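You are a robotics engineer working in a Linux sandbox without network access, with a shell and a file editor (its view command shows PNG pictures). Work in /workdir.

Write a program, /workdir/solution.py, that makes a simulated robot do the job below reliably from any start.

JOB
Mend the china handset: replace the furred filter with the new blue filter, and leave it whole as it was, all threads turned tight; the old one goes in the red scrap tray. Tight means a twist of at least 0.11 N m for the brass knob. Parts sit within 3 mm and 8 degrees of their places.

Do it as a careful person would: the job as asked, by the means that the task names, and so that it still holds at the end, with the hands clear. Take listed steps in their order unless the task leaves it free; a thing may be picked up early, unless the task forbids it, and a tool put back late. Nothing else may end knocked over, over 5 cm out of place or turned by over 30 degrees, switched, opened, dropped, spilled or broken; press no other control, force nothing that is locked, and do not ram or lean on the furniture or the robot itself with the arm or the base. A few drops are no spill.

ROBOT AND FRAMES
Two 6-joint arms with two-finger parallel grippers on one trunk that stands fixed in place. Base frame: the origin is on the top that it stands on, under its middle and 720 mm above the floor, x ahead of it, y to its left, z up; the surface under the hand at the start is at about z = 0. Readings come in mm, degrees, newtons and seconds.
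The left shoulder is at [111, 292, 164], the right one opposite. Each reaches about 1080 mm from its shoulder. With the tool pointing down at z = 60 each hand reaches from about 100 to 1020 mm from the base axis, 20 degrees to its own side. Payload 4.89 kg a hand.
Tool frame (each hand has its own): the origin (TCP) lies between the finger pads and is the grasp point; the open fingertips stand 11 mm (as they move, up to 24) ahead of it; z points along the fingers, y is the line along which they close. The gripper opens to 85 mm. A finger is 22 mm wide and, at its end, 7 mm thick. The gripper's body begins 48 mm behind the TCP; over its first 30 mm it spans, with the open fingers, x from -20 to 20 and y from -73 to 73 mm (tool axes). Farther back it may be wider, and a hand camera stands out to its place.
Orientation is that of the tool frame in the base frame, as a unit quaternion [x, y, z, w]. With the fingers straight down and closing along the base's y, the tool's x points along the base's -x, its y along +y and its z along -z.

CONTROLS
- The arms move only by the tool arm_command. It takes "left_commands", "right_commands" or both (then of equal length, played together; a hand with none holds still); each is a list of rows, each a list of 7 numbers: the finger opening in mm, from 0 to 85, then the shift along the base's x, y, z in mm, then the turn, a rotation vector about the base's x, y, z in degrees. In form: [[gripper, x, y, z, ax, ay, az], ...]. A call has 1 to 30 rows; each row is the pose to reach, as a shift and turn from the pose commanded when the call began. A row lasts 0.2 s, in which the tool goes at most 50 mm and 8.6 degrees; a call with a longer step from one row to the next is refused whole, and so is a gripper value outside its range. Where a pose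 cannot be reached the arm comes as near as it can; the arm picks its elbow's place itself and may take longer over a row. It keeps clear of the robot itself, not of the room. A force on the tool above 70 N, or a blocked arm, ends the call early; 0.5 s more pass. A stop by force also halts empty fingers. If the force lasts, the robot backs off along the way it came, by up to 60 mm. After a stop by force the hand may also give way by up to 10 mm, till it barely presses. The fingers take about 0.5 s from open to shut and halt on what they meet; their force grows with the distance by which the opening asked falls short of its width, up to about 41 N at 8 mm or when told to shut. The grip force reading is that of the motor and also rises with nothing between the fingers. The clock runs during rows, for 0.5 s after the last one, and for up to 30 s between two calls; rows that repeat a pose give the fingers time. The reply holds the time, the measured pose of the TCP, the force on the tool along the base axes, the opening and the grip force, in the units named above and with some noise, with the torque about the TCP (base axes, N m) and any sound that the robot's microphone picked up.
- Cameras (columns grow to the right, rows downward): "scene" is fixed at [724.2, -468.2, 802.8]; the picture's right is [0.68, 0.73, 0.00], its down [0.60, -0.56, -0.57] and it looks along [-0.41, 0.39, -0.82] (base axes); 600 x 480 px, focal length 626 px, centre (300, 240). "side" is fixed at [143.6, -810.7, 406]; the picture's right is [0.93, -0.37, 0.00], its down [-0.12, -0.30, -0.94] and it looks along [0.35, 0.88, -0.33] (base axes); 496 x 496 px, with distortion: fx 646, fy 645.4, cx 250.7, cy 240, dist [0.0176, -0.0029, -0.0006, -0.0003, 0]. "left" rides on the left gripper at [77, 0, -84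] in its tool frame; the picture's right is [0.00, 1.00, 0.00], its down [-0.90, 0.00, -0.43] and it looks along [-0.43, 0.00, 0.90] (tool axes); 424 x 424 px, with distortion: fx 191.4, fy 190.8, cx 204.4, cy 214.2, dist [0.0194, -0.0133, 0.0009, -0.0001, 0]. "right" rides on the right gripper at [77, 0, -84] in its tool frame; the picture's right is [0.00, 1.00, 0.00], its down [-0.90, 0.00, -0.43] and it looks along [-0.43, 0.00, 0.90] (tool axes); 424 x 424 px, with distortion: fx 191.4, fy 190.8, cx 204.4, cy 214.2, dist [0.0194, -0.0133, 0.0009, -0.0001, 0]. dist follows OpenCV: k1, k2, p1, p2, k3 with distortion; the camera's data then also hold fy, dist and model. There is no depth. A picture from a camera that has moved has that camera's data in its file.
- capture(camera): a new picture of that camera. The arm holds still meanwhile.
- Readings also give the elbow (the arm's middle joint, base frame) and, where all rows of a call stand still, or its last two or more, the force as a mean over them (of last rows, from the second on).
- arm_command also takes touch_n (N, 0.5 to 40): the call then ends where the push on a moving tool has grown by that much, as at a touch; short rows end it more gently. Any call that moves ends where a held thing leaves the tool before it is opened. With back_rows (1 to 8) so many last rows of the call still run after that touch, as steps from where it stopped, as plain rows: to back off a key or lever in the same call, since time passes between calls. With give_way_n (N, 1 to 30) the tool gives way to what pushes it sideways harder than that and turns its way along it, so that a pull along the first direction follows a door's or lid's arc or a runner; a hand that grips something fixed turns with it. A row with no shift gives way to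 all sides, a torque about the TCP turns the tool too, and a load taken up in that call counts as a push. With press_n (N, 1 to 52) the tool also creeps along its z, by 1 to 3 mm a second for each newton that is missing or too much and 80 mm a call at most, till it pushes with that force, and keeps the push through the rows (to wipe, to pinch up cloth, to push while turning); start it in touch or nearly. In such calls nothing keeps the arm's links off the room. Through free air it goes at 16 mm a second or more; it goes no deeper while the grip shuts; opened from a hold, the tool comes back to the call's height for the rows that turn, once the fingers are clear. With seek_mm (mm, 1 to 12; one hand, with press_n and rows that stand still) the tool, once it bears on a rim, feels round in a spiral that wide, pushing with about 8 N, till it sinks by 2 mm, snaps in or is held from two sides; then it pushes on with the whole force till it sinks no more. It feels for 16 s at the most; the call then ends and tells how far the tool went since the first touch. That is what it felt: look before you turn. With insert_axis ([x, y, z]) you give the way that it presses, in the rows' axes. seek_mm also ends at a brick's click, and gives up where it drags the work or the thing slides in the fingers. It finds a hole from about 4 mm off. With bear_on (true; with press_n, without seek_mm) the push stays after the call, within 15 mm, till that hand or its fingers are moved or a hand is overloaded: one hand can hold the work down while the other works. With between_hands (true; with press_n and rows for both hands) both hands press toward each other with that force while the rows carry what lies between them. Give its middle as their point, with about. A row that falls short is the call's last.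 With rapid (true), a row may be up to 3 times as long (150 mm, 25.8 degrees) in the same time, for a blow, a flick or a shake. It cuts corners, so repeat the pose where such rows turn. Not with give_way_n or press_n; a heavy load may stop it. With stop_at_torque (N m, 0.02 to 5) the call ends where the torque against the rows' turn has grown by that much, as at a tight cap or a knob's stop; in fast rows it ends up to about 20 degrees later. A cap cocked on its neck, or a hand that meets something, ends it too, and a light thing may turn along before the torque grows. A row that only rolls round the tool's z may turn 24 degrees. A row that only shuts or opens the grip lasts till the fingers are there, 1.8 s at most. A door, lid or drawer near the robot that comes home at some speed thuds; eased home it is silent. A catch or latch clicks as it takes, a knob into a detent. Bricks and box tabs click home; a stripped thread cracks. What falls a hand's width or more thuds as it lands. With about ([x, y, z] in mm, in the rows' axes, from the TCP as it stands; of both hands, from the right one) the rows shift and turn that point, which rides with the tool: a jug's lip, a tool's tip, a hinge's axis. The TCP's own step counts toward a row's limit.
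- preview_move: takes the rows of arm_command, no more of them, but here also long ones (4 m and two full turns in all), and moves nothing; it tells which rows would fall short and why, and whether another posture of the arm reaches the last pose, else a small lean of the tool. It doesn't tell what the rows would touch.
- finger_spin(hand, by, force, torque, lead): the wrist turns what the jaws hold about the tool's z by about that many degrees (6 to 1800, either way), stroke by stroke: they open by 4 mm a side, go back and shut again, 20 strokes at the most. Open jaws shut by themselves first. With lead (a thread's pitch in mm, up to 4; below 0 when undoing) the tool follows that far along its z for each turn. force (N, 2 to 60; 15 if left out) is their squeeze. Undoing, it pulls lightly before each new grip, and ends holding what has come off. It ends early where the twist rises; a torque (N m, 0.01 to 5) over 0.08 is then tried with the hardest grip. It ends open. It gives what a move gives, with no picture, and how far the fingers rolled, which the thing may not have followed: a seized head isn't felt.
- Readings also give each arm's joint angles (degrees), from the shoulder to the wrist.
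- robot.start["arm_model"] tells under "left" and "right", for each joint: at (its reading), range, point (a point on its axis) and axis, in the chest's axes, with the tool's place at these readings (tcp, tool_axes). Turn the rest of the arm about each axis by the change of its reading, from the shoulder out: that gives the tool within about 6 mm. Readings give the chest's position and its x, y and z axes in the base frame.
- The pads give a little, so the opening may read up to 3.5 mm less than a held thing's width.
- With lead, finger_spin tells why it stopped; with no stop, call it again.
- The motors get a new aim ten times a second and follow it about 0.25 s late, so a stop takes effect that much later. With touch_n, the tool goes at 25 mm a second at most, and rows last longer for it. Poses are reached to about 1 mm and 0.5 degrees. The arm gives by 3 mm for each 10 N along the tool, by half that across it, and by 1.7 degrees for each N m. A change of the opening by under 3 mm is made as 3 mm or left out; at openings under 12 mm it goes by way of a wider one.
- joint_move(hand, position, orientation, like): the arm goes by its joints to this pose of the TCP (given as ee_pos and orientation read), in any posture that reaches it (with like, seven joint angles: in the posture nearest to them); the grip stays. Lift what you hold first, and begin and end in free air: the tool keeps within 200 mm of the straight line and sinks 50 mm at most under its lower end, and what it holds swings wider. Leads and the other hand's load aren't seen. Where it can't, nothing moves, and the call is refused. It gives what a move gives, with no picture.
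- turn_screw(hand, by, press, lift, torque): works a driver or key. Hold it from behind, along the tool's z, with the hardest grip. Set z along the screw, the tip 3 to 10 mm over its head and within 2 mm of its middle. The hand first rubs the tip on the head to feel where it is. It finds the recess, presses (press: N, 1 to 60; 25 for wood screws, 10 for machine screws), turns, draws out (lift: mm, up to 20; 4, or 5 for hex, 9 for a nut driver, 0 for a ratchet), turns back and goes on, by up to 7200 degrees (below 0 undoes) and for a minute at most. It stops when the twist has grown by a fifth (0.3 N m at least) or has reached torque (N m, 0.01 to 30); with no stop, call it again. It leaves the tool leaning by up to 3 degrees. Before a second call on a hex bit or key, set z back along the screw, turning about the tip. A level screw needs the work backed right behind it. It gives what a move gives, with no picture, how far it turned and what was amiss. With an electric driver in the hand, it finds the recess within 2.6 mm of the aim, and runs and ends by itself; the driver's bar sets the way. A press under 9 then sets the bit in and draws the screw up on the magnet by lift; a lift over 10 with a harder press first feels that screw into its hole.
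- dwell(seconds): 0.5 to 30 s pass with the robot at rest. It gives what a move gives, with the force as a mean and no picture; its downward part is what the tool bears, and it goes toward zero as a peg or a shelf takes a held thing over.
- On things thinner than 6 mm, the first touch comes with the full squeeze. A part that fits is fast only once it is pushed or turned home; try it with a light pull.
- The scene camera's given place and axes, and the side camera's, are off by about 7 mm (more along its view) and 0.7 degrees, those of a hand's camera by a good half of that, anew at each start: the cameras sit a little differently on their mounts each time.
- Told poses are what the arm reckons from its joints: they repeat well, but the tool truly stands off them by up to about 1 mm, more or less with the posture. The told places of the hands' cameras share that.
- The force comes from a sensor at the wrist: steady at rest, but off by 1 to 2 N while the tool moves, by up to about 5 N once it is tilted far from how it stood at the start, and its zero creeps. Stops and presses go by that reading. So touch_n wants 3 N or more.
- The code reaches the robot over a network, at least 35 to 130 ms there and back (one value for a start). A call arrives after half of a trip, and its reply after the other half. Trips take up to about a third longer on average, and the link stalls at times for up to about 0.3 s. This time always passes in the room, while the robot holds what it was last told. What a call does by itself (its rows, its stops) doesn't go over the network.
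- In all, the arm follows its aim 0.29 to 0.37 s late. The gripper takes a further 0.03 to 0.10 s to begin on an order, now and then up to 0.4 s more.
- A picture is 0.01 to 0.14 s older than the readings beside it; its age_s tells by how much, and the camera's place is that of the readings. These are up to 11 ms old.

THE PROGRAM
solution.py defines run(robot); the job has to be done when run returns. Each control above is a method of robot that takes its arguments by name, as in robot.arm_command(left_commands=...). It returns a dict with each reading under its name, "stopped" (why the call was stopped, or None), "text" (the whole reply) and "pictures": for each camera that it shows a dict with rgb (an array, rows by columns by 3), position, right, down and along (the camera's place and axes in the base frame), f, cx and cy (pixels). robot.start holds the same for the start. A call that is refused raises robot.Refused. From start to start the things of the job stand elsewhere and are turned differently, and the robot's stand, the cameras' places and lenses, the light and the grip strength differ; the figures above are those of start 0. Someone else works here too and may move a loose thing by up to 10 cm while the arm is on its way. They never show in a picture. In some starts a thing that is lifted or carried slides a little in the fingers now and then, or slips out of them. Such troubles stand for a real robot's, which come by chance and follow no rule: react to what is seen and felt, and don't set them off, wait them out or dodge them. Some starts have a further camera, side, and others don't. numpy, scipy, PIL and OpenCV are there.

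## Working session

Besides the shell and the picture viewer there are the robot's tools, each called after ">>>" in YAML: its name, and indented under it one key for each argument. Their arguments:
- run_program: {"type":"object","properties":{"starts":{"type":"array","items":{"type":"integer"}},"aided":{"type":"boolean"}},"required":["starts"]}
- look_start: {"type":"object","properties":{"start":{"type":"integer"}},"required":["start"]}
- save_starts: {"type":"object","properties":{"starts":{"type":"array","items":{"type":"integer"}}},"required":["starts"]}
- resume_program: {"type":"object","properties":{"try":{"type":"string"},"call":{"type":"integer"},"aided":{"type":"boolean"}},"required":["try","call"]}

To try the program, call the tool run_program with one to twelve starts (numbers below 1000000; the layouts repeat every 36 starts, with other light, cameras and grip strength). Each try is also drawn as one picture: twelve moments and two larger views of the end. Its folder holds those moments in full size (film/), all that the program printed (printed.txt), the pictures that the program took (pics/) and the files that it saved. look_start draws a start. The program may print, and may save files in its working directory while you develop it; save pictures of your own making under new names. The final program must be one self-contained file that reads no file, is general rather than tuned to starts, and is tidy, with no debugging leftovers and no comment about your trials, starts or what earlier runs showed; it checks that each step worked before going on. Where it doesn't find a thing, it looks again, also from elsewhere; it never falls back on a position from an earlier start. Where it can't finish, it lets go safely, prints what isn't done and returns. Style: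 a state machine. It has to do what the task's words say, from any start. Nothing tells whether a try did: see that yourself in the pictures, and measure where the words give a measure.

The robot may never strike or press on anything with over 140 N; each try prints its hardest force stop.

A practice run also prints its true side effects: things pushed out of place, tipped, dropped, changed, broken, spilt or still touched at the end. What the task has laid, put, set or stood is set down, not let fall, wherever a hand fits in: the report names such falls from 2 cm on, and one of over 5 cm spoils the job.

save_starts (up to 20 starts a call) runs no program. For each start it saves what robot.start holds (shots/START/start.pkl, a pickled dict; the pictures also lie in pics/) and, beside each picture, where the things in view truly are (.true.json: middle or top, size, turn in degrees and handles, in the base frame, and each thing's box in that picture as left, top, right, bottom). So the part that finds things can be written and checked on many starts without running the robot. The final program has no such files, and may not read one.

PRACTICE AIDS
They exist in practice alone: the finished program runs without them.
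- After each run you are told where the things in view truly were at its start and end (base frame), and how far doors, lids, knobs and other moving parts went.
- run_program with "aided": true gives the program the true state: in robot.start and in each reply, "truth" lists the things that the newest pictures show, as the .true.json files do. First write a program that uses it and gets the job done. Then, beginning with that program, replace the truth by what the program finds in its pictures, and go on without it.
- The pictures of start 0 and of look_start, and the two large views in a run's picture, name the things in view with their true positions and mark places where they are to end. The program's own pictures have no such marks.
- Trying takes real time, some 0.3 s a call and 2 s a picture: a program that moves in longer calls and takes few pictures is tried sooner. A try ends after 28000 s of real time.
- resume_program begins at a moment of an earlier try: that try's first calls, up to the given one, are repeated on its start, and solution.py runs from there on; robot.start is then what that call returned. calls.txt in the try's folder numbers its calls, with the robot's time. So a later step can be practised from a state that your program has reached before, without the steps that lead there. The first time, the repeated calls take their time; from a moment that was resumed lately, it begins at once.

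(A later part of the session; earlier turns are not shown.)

>>> run_program:
  starts: [399,400,401,402,403,404,405,406,407,408,409,410]

```text
start 399: the program ran to its end; ended at 778 s after 258 calls; force stops 0; side effects: none; picture: runs/040_start399/film.png
truly, at the start (base frame, mm): china handset body middle [248.0, -80.0, 33.0], turned -90.0 degrees; blue filter middle [195.0, 229.0, 5.0], turned -123.0 degrees; spray rose middle [248.0, -8.0, 42.0], turned -90.0 degrees; brass knob middle [248.0, -8.0, 64.0], turned -90.0 degrees; scrap top [268.0, -396.0, 4.0], turned -53.0 degrees; tile sponge middle [600.0, -40.0, 277.0]; cleaning sponge middle [600.0, 80.0, 277.0]; bathroom cleaner spray middle [611.0, 200.0, 374.0], turned -180.0 degrees; bathroom cleaner trigger middle [643.0, 200.0, 437.0], turned to -0.0 degrees (shut 0.0, open 22.0); handset leaflet middle [528.0, -367.0, 133.0], turned -100.0 degrees; glass cleaner spray middle [611.0, 330.0, 374.0], turned -180.0 degrees; glass cleaner trigger middle [643.0, 330.0, 437.0], turned to -0.0 degrees (shut 0.0, open 22.0); white spares tray middle [307.0, 190.0, 8.0], turned -93.0 degrees
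truly, at the end (base frame, mm): china handset body middle [251.0, -80.0, 33.0], turned -90.0 degrees; blue filter middle [251.0, -9.0, 31.0], turned -128.0 degrees; spray rose middle [251.0, -9.0, 42.0], turned -89.0 degrees; brass knob middle [251.0, -9.0, 64.0], turned -106.0 degrees; furred filter middle [288.0, -395.0, 9.0], turned -83.0 degrees; scrap top [268.0, -396.0, 4.0], turned -53.0 degrees; glass cleaner spray middle [611.0, 330.0, 374.0], turned -180.0 degrees; handset leaflet middle [528.0, -367.0, 133.0], turned -100.0 degrees; red scrap tray middle [268.0, -396.0, 8.0], turned -53.0 degrees; glass cleaner trigger middle [643.0, 330.0, 437.0], turned to -0.0 degrees (shut 0.0, open 22.0); bathroom cleaner spray middle [611.0, 200.0, 374.0], turned -180.0 degrees; white spares tray middle [307.0, 190.0, 8.0], turned -93.0 degrees; bathroom cleaner trigger middle [643.0, 200.0, 437.0], turned to -0.0 degrees (shut 0.0, open 22.0); tile sponge middle [600.0, -40.0, 277.0]; cleaning sponge middle [600.0, 80.0, 277.0]; fan motor tray middle [408.0, 310.0, -122.0], turned -90.0 degrees
truly, parts that move: bathroom cleaner trigger turns from 0 (shut) to 22 (open) degrees: -0 at the start, -0 to -0 on the way, -0 at the end; glass cleaner trigger turns from 0 (shut) to 22 (open) degrees: -0 at the start, -0 to -0 on the way, -0 at the end
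The handset is mended, and the furred filter lies in the scrap tray.

start 400: the program ran to its end; ended at 719 s after 256 calls; force stops 0; side effects: none; picture: runs/040_start400/film.png
truly, at the start (base frame, mm): china handset body middle [198.0, -130.0, 33.0], turned -90.0 degrees; blue filter middle [146.0, 157.0, 5.0], turned 165.0 degrees; spray rose middle [198.0, -58.0, 42.0], turned -90.0 degrees; brass knob middle [198.0, -58.0, 64.0], turned -90.0 degrees; scrap top [248.0, -433.0, 4.0], turned -97.0 degrees; cleaning sponge middle [550.0, 30.0, 277.0]; tile sponge middle [550.0, -90.0, 277.0]; bathroom cleaner spray middle [561.0, 150.0, 374.0], turned -180.0 degrees; bathroom cleaner trigger middle [593.0, 150.0, 437.0], turned to -0.0 degrees (shut 0.0, open 22.0); handset leaflet middle [485.0, -403.0, 133.0], turned -88.0 degrees; glass cleaner spray middle [561.0, 280.0, 374.0], turned -180.0 degrees; red scrap tray middle [248.0, -433.0, 8.0], turned -97.0 degrees
truly, at the end (base frame, mm): china handset body middle [198.0, -130.0, 33.0], turned -91.0 degrees; blue filter middle [199.0, -58.0, 31.0], turned 164.0 degrees; spray rose middle [199.0, -58.0, 42.0], turned -92.0 degrees; brass knob middle [199.0, -58.0, 64.0], turned -101.0 degrees; furred filter middle [268.0, -432.0, 9.0], turned -94.0 degrees; scrap top [248.0, -433.0, 4.0], turned -97.0 degrees; glass cleaner spray middle [561.0, 280.0, 374.0], turned -180.0 degrees; handset leaflet middle [485.0, -403.0, 133.0], turned -88.0 degrees; red scrap tray middle [248.0, -433.0, 8.0], turned -97.0 degrees; tile sponge middle [550.0, -90.0, 277.0]; bathroom cleaner spray middle [561.0, 150.0, 374.0], turned -180.0 degrees; bathroom cleaner trigger middle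 [593.0, 150.0, 437.0], turned to -0.0 degrees (shut 0.0, open 22.0); white spares tray middle [255.0, 135.0, 8.0], turned -90.0 degrees; cleaning sponge middle [550.0, 30.0, 277.0]
truly, parts that move: bathroom cleaner trigger turns from 0 (shut) to 22 (open) degrees: -0 at the start, -0 to -0 on the way, -0 at the end
The handset is mended, and the furred filter lies in the scrap tray.

start 401: the program ran to its end; ended at 752 s after 256 calls; force stops 0; side effects: none; picture: runs/040_start401/film.png
truly, at the start (base frame, mm): china handset body middle [298.0, -30.0, 33.0], turned -90.0 degrees; blue filter middle [308.0, 228.0, 9.0], turned 55.0 degrees; spray rose middle [298.0, 42.0, 42.0], turned -90.0 degrees; brass knob middle [298.0, 42.0, 64.0], turned -90.0 degrees; scrap top [335.0, -312.0, 4.0], turned -103.0 degrees; cleaning sponge middle [650.0, 130.0, 277.0]; tile sponge middle [650.0, 10.0, 277.0]; bathroom cleaner spray middle [661.0, 250.0, 374.0], turned -180.0 degrees; handset leaflet middle [578.0, -342.0, 133.0], turned -99.0 degrees; bathroom cleaner trigger middle [693.0, 250.0, 437.0], turned to -0.0 degrees (shut 0.0, open 22.0); glass cleaner spray middle [661.0, 380.0, 374.0], turned -180.0 degrees; glass cleaner trigger middle [693.0, 380.0, 437.0], turned to -0.0 degrees (shut 0.0, open 22.0); white spares tray middle [341.0, 231.0, 8.0], turned -101.0 degrees; red scrap tray middle [335.0, -312.0, 8.0], turned -103.0 degrees
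truly, at the end (base frame, mm): china handset body middle [301.0, -29.0, 33.0], turned -89.0 degrees; blue filter middle [300.0, 43.0, 31.0], turned 62.0 degrees; spray rose middle [299.0, 43.0, 42.0], turned -89.0 degrees; brass knob middle [299.0, 43.0, 64.0], turned -94.0 degrees; furred filter middle [335.0, -311.0, 9.0], turned -89.0 degrees; scrap top [335.0, -312.0, 4.0], turned -103.0 degrees; red scrap tray middle [335.0, -312.0, 8.0], turned -103.0 degrees; glass cleaner spray middle [661.0, 380.0, 374.0], turned -180.0 degrees; handset leaflet middle [578.0, -342.0, 133.0], turned -99.0 degrees; bathroom cleaner spray middle [661.0, 250.0, 374.0], turned -180.0 degrees; white spares tray middle [341.0, 231.0, 8.0], turned -101.0 degrees; glass cleaner trigger middle [693.0, 380.0, 437.0], turned to -0.0 degrees (shut 0.0, open 22.0); bathroom cleaner trigger middle [693.0, 250.0, 437.0], turned to -0.0 degrees (shut 0.0, open 22.0); cleaning sponge middle [650.0, 130.0, 277.0]
truly, parts that move: bathroom cleaner trigger turns from 0 (shut) to 22 (open) degrees: -0 at the start, -0 to -0 on the way, -0 at the end; glass cleaner trigger turns from 0 (shut) to 22 (open) degrees: -0 at the start, -0 to -0 on the way, -0 at the end
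fit: the spray rose has slipped out of the fingers
The handset is mended, and the furred filter lies in the scrap tray.

start 402: the program ran to its end; ended at 735 s after 238 calls; force stops 0; side effects: none; picture: runs/040_start402/film.png
truly, at the start (base frame, mm): china handset body middle [298.0, -30.0, 33.0], turned -90.0 degrees; blue filter middle [330.0, 230.0, 9.0], turned -147.0 degrees; spray rose middle [298.0, 42.0, 42.0], turned -90.0 degrees; brass knob middle [298.0, 42.0, 64.0], turned -90.0 degrees; scrap top [324.0, -268.0, 4.0], turned -89.0 degrees; bathroom cleaner spray middle [661.0, 250.0, 374.0], turned -180.0 degrees; cleaning sponge middle [650.0, 130.0, 277.0]; bathroom cleaner trigger middle [693.0, 250.0, 437.0], turned to -0.0 degrees (shut 0.0, open 22.0); glass cleaner spray middle [661.0, 380.0, 374.0], turned -180.0 degrees; tile sponge middle [650.0, 10.0, 277.0]; handset leaflet middle [608.0, -329.0, 133.0], turned -89.0 degrees; red scrap tray middle [324.0, -268.0, 8.0], turned -89.0 degrees; white spares tray middle [320.0, 262.0, 8.0], turned -84.0 degrees
truly, at the end (base frame, mm): china handset body middle [299.0, -31.0, 33.0], turned -88.0 degrees; blue filter middle [297.0, 41.0, 31.0], turned -92.0 degrees; spray rose middle [297.0, 41.0, 42.0], turned -88.0 degrees; brass knob middle [297.0, 41.0, 64.0], turned -107.0 degrees; furred filter middle [325.0, -268.0, 9.0], turned -89.0 degrees; scrap top [324.0, -268.0, 4.0], turned -89.0 degrees; red scrap tray middle [324.0, -268.0, 8.0], turned -89.0 degrees; glass cleaner spray middle [661.0, 380.0, 374.0], turned -180.0 degrees; white spares tray middle [320.0, 262.0, 8.0], turned -84.0 degrees; handset leaflet middle [608.0, -329.0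, 133.0], turned -89.0 degrees; bathroom cleaner spray middle [661.0, 250.0, 374.0], turned -180.0 degrees; bathroom cleaner trigger middle [693.0, 250.0, 437.0], turned to -0.0 degrees (shut 0.0, open 22.0); cleaning sponge middle [650.0, 130.0, 277.0]
truly, parts that move: bathroom cleaner trigger turns from 0 (shut) to 22 (open) degrees: -0 at the start, -0 to -0 on the way, -0 at the end
The handset is mended, and the furred filter lies in the scrap tray.

start 403: the program ran to its end; ended at 787 s after 265 calls; force stops 0; side effects: none; picture: runs/040_start403/film.png
truly, at the start (base frame, mm): china handset body middle [198.0, -130.0, 33.0], turned -90.0 degrees; blue filter middle [199.0, 194.0, 9.0], turned -114.0 degrees; spray rose middle [198.0, -58.0, 42.0], turned -90.0 degrees; brass knob middle [198.0, -58.0, 64.0], turned -90.0 degrees; scrap top [209.0, -424.0, 4.0], turned -111.0 degrees; tile sponge middle [550.0, -90.0, 277.0]; cleaning sponge middle [550.0, 30.0, 277.0]; bathroom cleaner spray middle [561.0, 150.0, 374.0], turned -180.0 degrees; bathroom cleaner trigger middle [593.0, 150.0, 437.0], turned to -0.0 degrees (shut 0.0, open 22.0); handset leaflet middle [484.0, -413.0, 133.0], turned -84.0 degrees; glass cleaner spray middle [561.0, 280.0, 374.0], turned -180.0 degrees; glass cleaner trigger middle [593.0, 280.0, 437.0], turned to -0.0 degrees (shut 0.0, open 22.0); red scrap tray middle [209.0, -424.0, 8.0], turned -111.0 degrees; cold tap tray middle [358.0, -520.0, -122.0], turned -90.0 degrees
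truly, at the end (base frame, mm): china handset body middle [198.0, -130.0, 33.0], turned -90.0 degrees; blue filter middle [198.0, -58.0, 31.0], turned -113.0 degrees; spray rose middle [198.0, -58.0, 42.0], turned -91.0 degrees; brass knob middle [198.0, -58.0, 64.0], turned -112.0 degrees; furred filter middle [229.0, -424.0, 9.0], turned -91.0 degrees; scrap top [209.0, -424.0, 4.0], turned -111.0 degrees; glass cleaner spray middle [561.0, 280.0, 374.0], turned -180.0 degrees; handset leaflet middle [484.0, -413.0, 133.0], turned -84.0 degrees; glass cleaner trigger middle [593.0, 280.0, 437.0], turned to -0.0 degrees (shut 0.0, open 22.0); guest towel middle [531.0, 683.0, 341.0], its own corners [[543.0, 546.0, 218.0], [556.0, 817.0, 226.0], [522.0, 815.0, 224.0], [514.0, 550.0, 228.0]], 12% lying open; tile sponge middle [550.0, -90.0, 277.0]; red scrap tray middle [209.0, -424.0, 8.0], turned -111.0 degrees; bathroom cleaner spray middle [561.0, 150.0, 374.0], turned -180.0 degrees; bathroom cleaner trigger middle [593.0, 150.0, 437.0], turned to -0.0 degrees (shut 0.0, open 22.0); white spares tray middle [199.0, 194.0, 8.0], turned -114.0 degrees; cleaning sponge middle [550.0, 30.0, 277.0]
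truly, parts that move: bathroom cleaner trigger turns from 0 (shut) to 22 (open) degrees: -0 at the start, -0 to -0 on the way, -0 at the end; glass cleaner trigger turns from 0 (shut) to 22 (open) degrees: -0 at the start, -0 to -0 on the way, -0 at the end
The handset is mended, and the furred filter lies in the scrap tray.

start 404: the program ran to its end; ended at 748 s after 236 calls; force stops 0; side effects: none; picture: runs/040_start404/film.png
truly, at the start (base frame, mm): china handset body middle [298.0, -30.0, 33.0], turned -90.0 degrees; blue filter middle [289.0, 289.0, 9.0], turned 10.0 degrees; spray rose middle [298.0, 42.0, 42.0], turned -90.0 degrees; brass knob middle [298.0, 42.0, 64.0], turned -90.0 degrees; scrap top [354.0, -312.0, 4.0], turned -105.0 degrees; bathroom cleaner spray middle [661.0, 250.0, 374.0], turned -180.0 degrees; cleaning sponge middle [650.0, 130.0, 277.0]; glass cleaner spray middle [661.0, 380.0, 374.0], turned -180.0 degrees; tile sponge middle [650.0, 10.0, 277.0]; handset leaflet middle [591.0, -305.0, 133.0], turned -96.0 degrees; red scrap tray middle [354.0, -312.0, 8.0], turned -105.0 degrees
truly, at the end (base frame, mm): china handset body middle [299.0, -30.0, 33.0], turned -90.0 degrees; blue filter middle [300.0, 42.0, 31.0], turned 14.0 degrees; spray rose middle [299.0, 42.0, 42.0], turned -90.0 degrees; brass knob middle [299.0, 42.0, 64.0], turned -104.0 degrees; furred filter middle [354.0, -312.0, 9.0], turned -90.0 degrees; scrap top [354.0, -312.0, 4.0], turned -105.0 degrees; red scrap tray middle [354.0, -312.0, 8.0], turned -105.0 degrees; white spares tray middle [313.0, 297.0, 8.0], turned -88.0 degrees; handset leaflet middle [591.0, -305.0, 133.0], turned -96.0 degrees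; bathroom cleaner spray middle [661.0, 250.0, 374.0], turned -180.0 degrees; cleaning sponge middle [650.0, 130.0, 277.0]
The handset is mended, and the furred filter lies in the scrap tray.

start 405: the program ran to its end; ended at 747 s after 239 calls; force stops 0; side effects: none; picture: runs/040_start405/film.png
truly, at the start (base frame, mm): china handset body middle [298.0, -30.0, 33.0], turned -90.0 degrees; blue filter middle [347.0, 266.0, 9.0], turned 8.0 degrees; spray rose middle [298.0, 42.0, 42.0], turned -90.0 degrees; brass knob middle [298.0, 42.0, 64.0], turned -90.0 degrees; scrap top [292.0, -322.0, 4.0], turned -115.0 degrees; bathroom cleaner spray middle [661.0, 250.0, 374.0], turned -180.0 degrees; cleaning sponge middle [650.0, 130.0, 277.0]; glass cleaner spray middle [661.0, 380.0, 374.0], turned -180.0 degrees; handset leaflet middle [581.0, -309.0, 133.0], turned -100.0 degrees; tile sponge middle [650.0, 10.0, 277.0]; red scrap tray middle [292.0, -322.0, 8.0], turned -115.0 degrees; white spares tray middle [346.0, 222.0, 8.0], turned -82.0 degrees
truly, at the end (base frame, mm): china handset body middle [299.0, -29.0, 33.0], turned -90.0 degrees; blue filter middle [299.0, 43.0, 31.0], turned 83.0 degrees; spray rose middle [299.0, 43.0, 42.0], turned -90.0 degrees; brass knob middle [299.0, 43.0, 64.0], turned -103.0 degrees; furred filter middle [305.0, -315.0, 9.0], turned -66.0 degrees; scrap top [292.0, -322.0, 4.0], turned -115.0 degrees; red scrap tray middle [292.0, -322.0, 8.0], turned -115.0 degrees; glass cleaner spray middle [661.0, 380.0, 374.0], turned -180.0 degrees; handset leaflet middle [581.0, -309.0, 133.0], turned -100.0 degrees; bathroom cleaner spray middle [661.0, 250.0, 374.0], turned -180.0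 degrees; white spares tray middle [346.0, 222.0, 8.0], turned -82.0 degrees; cleaning sponge middle [650.0, 130.0, 277.0]
The handset is mended, and the furred filter lies in the scrap tray.

start 406: the program ran to its end; ended at 726 s after 251 calls; force stops 0; side effects: none; picture: runs/040_start406/film.png
truly, at the start (base frame, mm): china handset body middle [198.0, -130.0, 33.0], turned -90.0 degrees; blue filter middle [191.0, 155.0, 9.0], turned -75.0 degrees; spray rose middle [198.0, -58.0, 42.0], turned -90.0 degrees; brass knob middle [198.0, -58.0, 64.0], turned -90.0 degrees; scrap top [192.0, -369.0, 4.0], turned -84.0 degrees; tile sponge middle [550.0, -90.0, 277.0]; cleaning sponge middle [550.0, 30.0, 277.0]; bathroom cleaner spray middle [561.0, 150.0, 374.0], turned -180.0 degrees; handset leaflet middle [476.0, -419.0, 133.0], turned -83.0 degrees; glass cleaner spray middle [561.0, 280.0, 374.0], turned -180.0 degrees; red scrap tray middle [192.0, -369.0, 8.0], turned -84.0 degrees
truly, at the end (base frame, mm): china handset body middle [201.0, -130.0, 33.0], turned -89.0 degrees; blue filter middle [200.0, -59.0, 31.0], turned -75.0 degrees; spray rose middle [200.0, -59.0, 42.0], turned -90.0 degrees; brass knob middle [200.0, -58.0, 64.0], turned -105.0 degrees; furred filter middle [211.0, -362.0, 9.0], turned -61.0 degrees; scrap top [192.0, -369.0, 4.0], turned -84.0 degrees; handset leaflet middle [476.0, -419.0, 133.0], turned -83.0 degrees; tile sponge middle [550.0, -90.0, 277.0]; red scrap tray middle [192.0, -369.0, 8.0], turned -84.0 degrees; white spares tray middle [191.0, 172.0, 8.0], turned -83.0 degrees; cleaning sponge middle [550.0, 30.0, 277.0]
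The handset is mended, and the furred filter lies in the scrap tray.

start 407: the program ran to its end; ended at 738 s after 250 calls; force stops 0; side effects: none; picture: runs/040_start407/film.png
truly, at the start (base frame, mm): china handset body middle [248.0, -80.0, 33.0], turned -90.0 degrees; blue filter middle [287.0, 211.0, 9.0], turned 28.0 degrees; spray rose middle [248.0, -8.0, 42.0], turned -90.0 degrees; brass knob middle [248.0, -8.0, 64.0], turned -90.0 degrees; scrap top [305.0, -351.0, 4.0], turned -76.0 degrees; tile sponge middle [600.0, -40.0, 277.0]; cleaning sponge middle [600.0, 80.0, 277.0]; bathroom cleaner spray middle [611.0, 200.0, 374.0], turned -180.0 degrees; bathroom cleaner trigger middle [643.0, 200.0, 437.0], turned to -0.0 degrees (shut 0.0, open 22.0); handset leaflet middle [531.0, -398.0, 133.0], turned -81.0 degrees; glass cleaner spray middle [611.0, 330.0, 374.0], turned -180.0 degrees
truly, at the end (base frame, mm): china handset body middle [250.0, -79.0, 33.0], turned -89.0 degrees; blue filter middle [249.0, -8.0, 31.0], turned -46.0 degrees; spray rose middle [249.0, -8.0, 42.0], turned -90.0 degrees; brass knob middle [249.0, -8.0, 64.0], turned -98.0 degrees; furred filter middle [318.0, -346.0, 9.0], turned -74.0 degrees; scrap top [305.0, -351.0, 4.0], turned -76.0 degrees; glass cleaner spray middle [611.0, 330.0, 374.0], turned -180.0 degrees; handset leaflet middle [531.0, -398.0, 133.0], turned -81.0 degrees; red scrap tray middle [305.0, -351.0, 8.0], turned -76.0 degrees; bathroom cleaner spray middle [611.0, 200.0, 374.0], turned -180.0 degrees; white spares tray middle [300.0, 258.0, 8.0], turned -80.0 degrees; bathroom cleaner trigger middle [643.0, 200.0, 437.0], turned to -0.0 degrees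 (shut 0.0, open 22.0); guest towel middle [581.0, 733.0, 341.0], its own corners [[593.0, 596.0, 218.0], [606.0, 867.0, 226.0], [572.0, 865.0, 224.0], [564.0, 600.0, 228.0]], 12% lying open; tile sponge middle [600.0, -40.0, 277.0]; cleaning sponge middle [600.0, 80.0, 277.0]
truly, parts that move: bathroom cleaner trigger turns from 0 (shut) to 22 (open) degrees: -0 at the start, -0 to -0 on the way, -0 at the end
The handset is mended, and the furred filter lies in the scrap tray.

start 408: the program ran to its end; ended at 715 s after 248 calls; force stops 0; side effects: none; picture: runs/040_start408/film.png
truly, at the start (base frame, mm): china handset body middle [298.0, -30.0, 33.0], turned -90.0 degrees; blue filter middle [285.0, 256.0, 9.0], turned 119.0 degrees; spray rose middle [298.0, 42.0, 42.0], turned -90.0 degrees; brass knob middle [298.0, 42.0, 64.0], turned -90.0 degrees; scrap top [357.0, -304.0, 4.0], turned -79.0 degrees; cleaning sponge middle [650.0, 130.0, 277.0]; tile sponge middle [650.0, 10.0, 277.0]; bathroom cleaner spray middle [661.0, 250.0, 374.0], turned -180.0 degrees; bathroom cleaner trigger middle [693.0, 250.0, 437.0], turned to -0.0 degrees (shut 0.0, open 22.0); glass cleaner spray middle [661.0, 380.0, 374.0], turned -180.0 degrees; handset leaflet middle [576.0, -357.0, 133.0], turned -91.0 degrees; red scrap tray middle [357.0, -304.0, 8.0], turned -79.0 degrees; white spares tray middle [313.0, 272.0, 8.0], turned -72.0 degrees
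truly, at the end (base frame, mm): china handset body middle [300.0, -29.0, 33.0], turned -90.0 degrees; blue filter middle [299.0, 42.0, 31.0], turned 146.0 degrees; spray rose middle [299.0, 42.0, 42.0], turned -90.0 degrees; brass knob middle [299.0, 42.0, 64.0], turned -118.0 degrees; furred filter middle [358.0, -304.0, 9.0], turned -90.0 degrees; scrap top [357.0, -304.0, 4.0], turned -79.0 degrees; red scrap tray middle [357.0, -304.0, 8.0], turned -79.0 degrees; glass cleaner spray middle [661.0, 380.0, 374.0], turned -180.0 degrees; handset leaflet middle [576.0, -357.0, 133.0], turned -91.0 degrees; white spares tray middle [313.0, 272.0, 8.0], turned -72.0 degrees; bathroom cleaner spray middle [661.0, 250.0, 374.0], turned -180.0 degrees; bathroom cleaner trigger middle [693.0, 250.0, 437.0], turned to -0.0 degrees (shut 0.0, open 22.0); cleaning sponge middle [650.0, 130.0, 277.0]; cold tap tray middle [458.0, -420.0, -122.0], turned -90.0 degrees
truly, parts that move: bathroom cleaner trigger turns from 0 (shut) to 22 (open) degrees: -0 at the start, -0 to -0 on the way, -0 at the end
The handset is mended, and the furred filter lies in the scrap tray.

start 409: the program ran to its end; ended at 728 s after 266 calls; force stops 0; side effects: none; picture: runs/040_start409/film.png
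truly, at the start (base frame, mm): china handset body middle [198.0, -130.0, 33.0], turned -90.0 degrees; blue filter middle [145.0, 162.0, 5.0], turned -125.0 degrees; spray rose middle [198.0, -58.0, 42.0], turned -90.0 degrees; brass knob middle [198.0, -58.0, 64.0], turned -90.0 degrees; scrap top [201.0, -366.0, 4.0], turned -95.0 degrees; tile sponge middle [550.0, -90.0, 277.0]; cleaning sponge middle [550.0, 30.0, 277.0]; bathroom cleaner spray middle [561.0, 150.0, 374.0], turned -180.0 degrees; handset leaflet middle [493.0, -385.0, 133.0], turned -83.0 degrees
truly, at the end (base frame, mm): china handset body middle [200.0, -129.0, 33.0], turned -90.0 degrees; blue filter middle [200.0, -57.0, 31.0], turned -118.0 degrees; spray rose middle [200.0, -57.0, 42.0], turned -89.0 degrees; brass knob middle [199.0, -57.0, 64.0], turned -125.0 degrees; furred filter middle [221.0, -358.0, 9.0], turned -54.0 degrees; scrap top [201.0, -366.0, 4.0], turned -95.0 degrees; handset leaflet middle [493.0, -385.0, 133.0], turned -83.0 degrees; tile sponge middle [550.0, -90.0, 277.0]; red scrap tray middle [201.0, -366.0, 8.0], turned -95.0 degrees; bathroom cleaner spray middle [561.0, 150.0, 374.0], turned -180.0 degrees; white spares tray middle [254.0, 153.0, 8.0], turned -83.0 degrees; cleaning sponge middle [550.0, 30.0, 277.0]
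The handset is mended, and the furred filter lies in the scrap tray.

start 410: the program ran to its end; ended at 775 s after 252 calls; force stops 0; side effects: none; picture: runs/040_start410/film.png
truly, at the start (base frame, mm): china handset body middle [298.0, -30.0, 33.0], turned -90.0 degrees; blue filter middle [290.0, 256.0, 9.0], turned 157.0 degrees; spray rose middle [298.0, 42.0, 42.0], turned -90.0 degrees; brass knob middle [298.0, 42.0, 64.0], turned -90.0 degrees; scrap top [334.0, -339.0, 4.0], turned -124.0 degrees; bathroom cleaner spray middle [661.0, 250.0, 374.0], turned -180.0 degrees; cleaning sponge middle [650.0, 130.0, 277.0]; bathroom cleaner trigger middle [693.0, 250.0, 437.0], turned to -0.0 degrees (shut 0.0, open 22.0); glass cleaner spray middle [661.0, 380.0, 374.0], turned -180.0 degrees; tile sponge middle [650.0, 10.0, 277.0]; handset leaflet middle [580.0, -334.0, 133.0], turned -96.0 degrees; red scrap tray middle [334.0, -339.0, 8.0], turned -124.0 degrees; white spares tray middle [321.0, 212.0, 8.0], turned -91.0 degrees
truly, at the end (base frame, mm): china handset body middle [300.0, -30.0, 33.0], turned -90.0 degrees; blue filter middle [300.0, 42.0, 31.0], turned -154.0 degrees; spray rose middle [300.0, 42.0, 42.0], turned -91.0 degrees; brass knob middle [300.0, 42.0, 64.0], turned -102.0 degrees; furred filter middle [334.0, -339.0, 9.0], turned -90.0 degrees; scrap top [334.0, -339.0, 4.0], turned -124.0 degrees; red scrap tray middle [334.0, -339.0, 8.0], turned -124.0 degrees; glass cleaner spray middle [661.0, 380.0, 374.0], turned -180.0 degrees; handset leaflet middle [580.0, -334.0, 133.0], turned -96.0 degrees; bathroom cleaner spray middle [661.0, 250.0, 374.0], turned -180.0 degrees; white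 spares tray middle [321.0, 212.0, 8.0], turned -91.0 degrees; bathroom cleaner trigger middle [693.0, 250.0, 437.0], turned to -0.0 degrees (shut 0.0, open 22.0); cleaning sponge middle [650.0, 130.0, 277.0]
truly, parts that move: bathroom cleaner trigger turns from 0 (shut) to 22 (open) degrees: -0 at the start, -0 to -0 on the way, -0 at the end
The handset is mended, and the furred filter lies in the scrap tray.
```

```bash
cd /workdir && md5sum solution.py dev/final_c.py runs/040_start410/solution.py && python3 dev/inner.py $(ls runs | grep ^040_) && cat runs/040_*/printed.txt | sort | uniq -c
```

```text
d1496b580afa72cb188a84faf0cf649d  solution.py
d1496b580afa72cb188a84faf0cf649d  dev/final_c.py
d1496b580afa72cb188a84faf0cf649d  runs/040_start410/solution.py
399 blue off 2.6 tilt 0.8; green off 2.2 tilt 1.8; black off 2.0 tilt 0.2; brass off 0.7 tilt 0.0
400 blue off 2.0 tilt 0.9; green off 1.8 tilt 1.0; black off 1.6 tilt 0.5; brass off 0.6 tilt 0.0
401 blue off 1.6 tilt 1.2; green off 1.7 tilt 1.8; black off 1.1 tilt 0.0; brass off 0.4 tilt 0.0
402 blue off 1.4 tilt 1.3; green off 1.0 tilt 1.9; black off 1.3 tilt 0.5; brass off 0.6 tilt 0.0
403 blue off 0.7 tilt 1.4; green off 0.3 tilt 1.6; black off 0.4 tilt 0.1; brass off 0.2 tilt 0.0
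404 blue off 0.9 tilt 1.0; green off 1.4 tilt 1.9; black off 0.6 tilt 0.7; brass off 0.5 tilt 0.0
405 blue off 1.4 tilt 1.4; green off 1.0 tilt 1.2; black off 1.3 tilt 0.2; brass off 0.3 tilt 0.0
406 blue off 2.3 tilt 1.6; green off 2.2 tilt 1.1; black off 2.5 tilt 0.1; brass off 0.6 tilt 0.0
407 blue off 1.3 tilt 1.6; green off 0.9 tilt 1.3; black off 0.8 tilt 0.6; brass off 0.9 tilt 0.0
408 blue off 0.7 tilt 1.1; green off 0.6 tilt 1.0; black off 0.8 tilt 0.7; brass off 0.5 tilt 0.0
409 blue off 2.4 tilt 1.2; green off 2.4 tilt 1.8; black off 2.6 tilt 0.1; brass off 0.5 tilt 0.0
410 blue off 1.0 tilt 1.2; green off 0.9 tilt 1.8; black off 0.5 tilt 0.0; brass off 0.3 tilt 0.0
     12 The handset is mended, and the furred filter lies in the scrap tray.
      1 fit: the spray rose has slipped out of the fingers
```

View /workdir/dev/o.png

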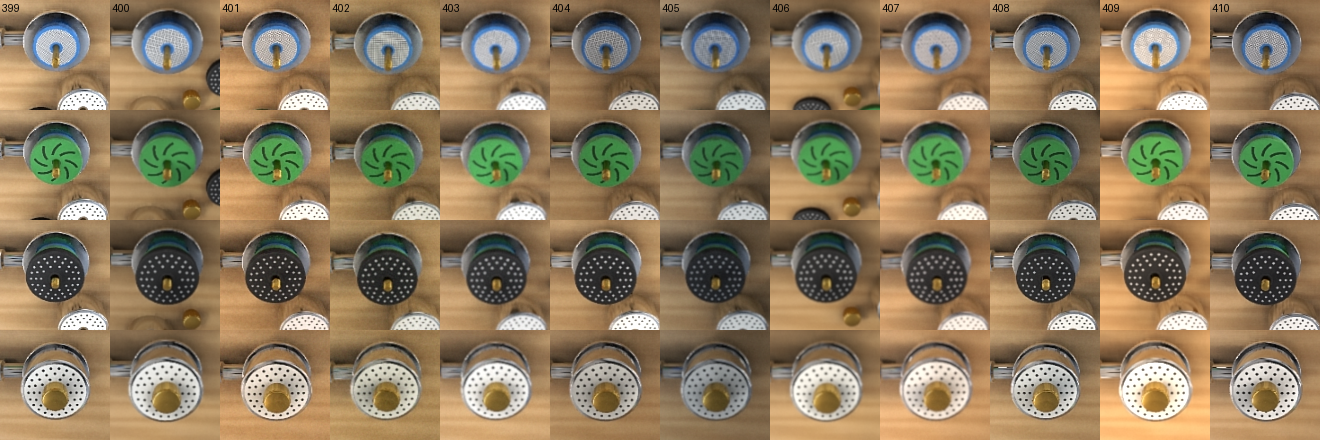

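View /workdir/runs/040_start401/film.png

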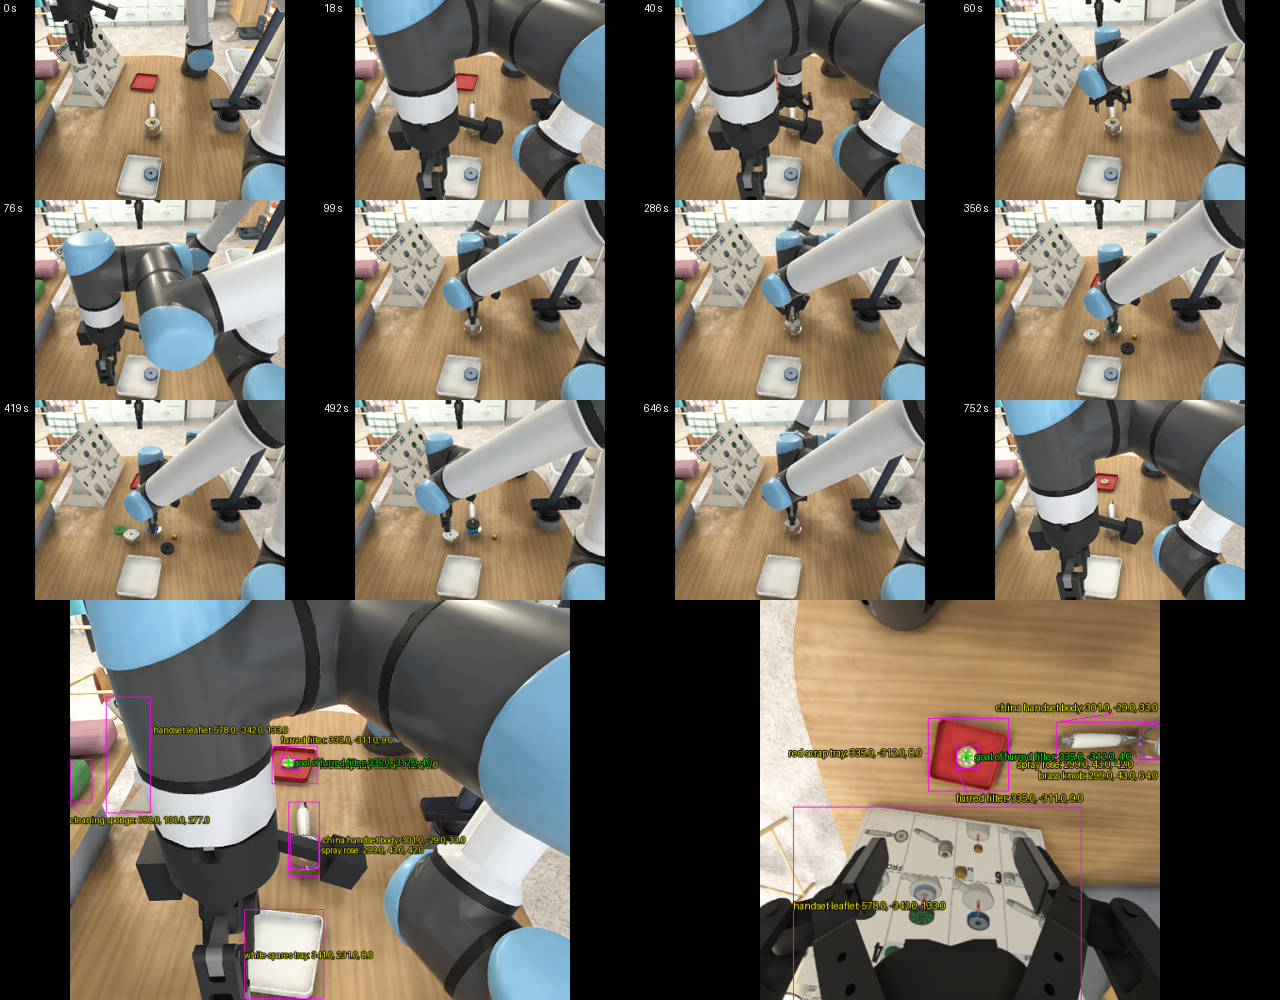

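```bash
cd /workdir && md5sum solution.py dev/final_c.py && wc -l solution.py && python -m py_compile solution.py && echo compiled && grep -nE "open\(|truth|imwrite|\.save\(|pickle|np\.load" solution.py
```

```text
d1496b580afa72cb188a84faf0cf649d  solution.py
d1496b580afa72cb188a84faf0cf649d  dev/final_c.py
1194 solution.py
compiled
```

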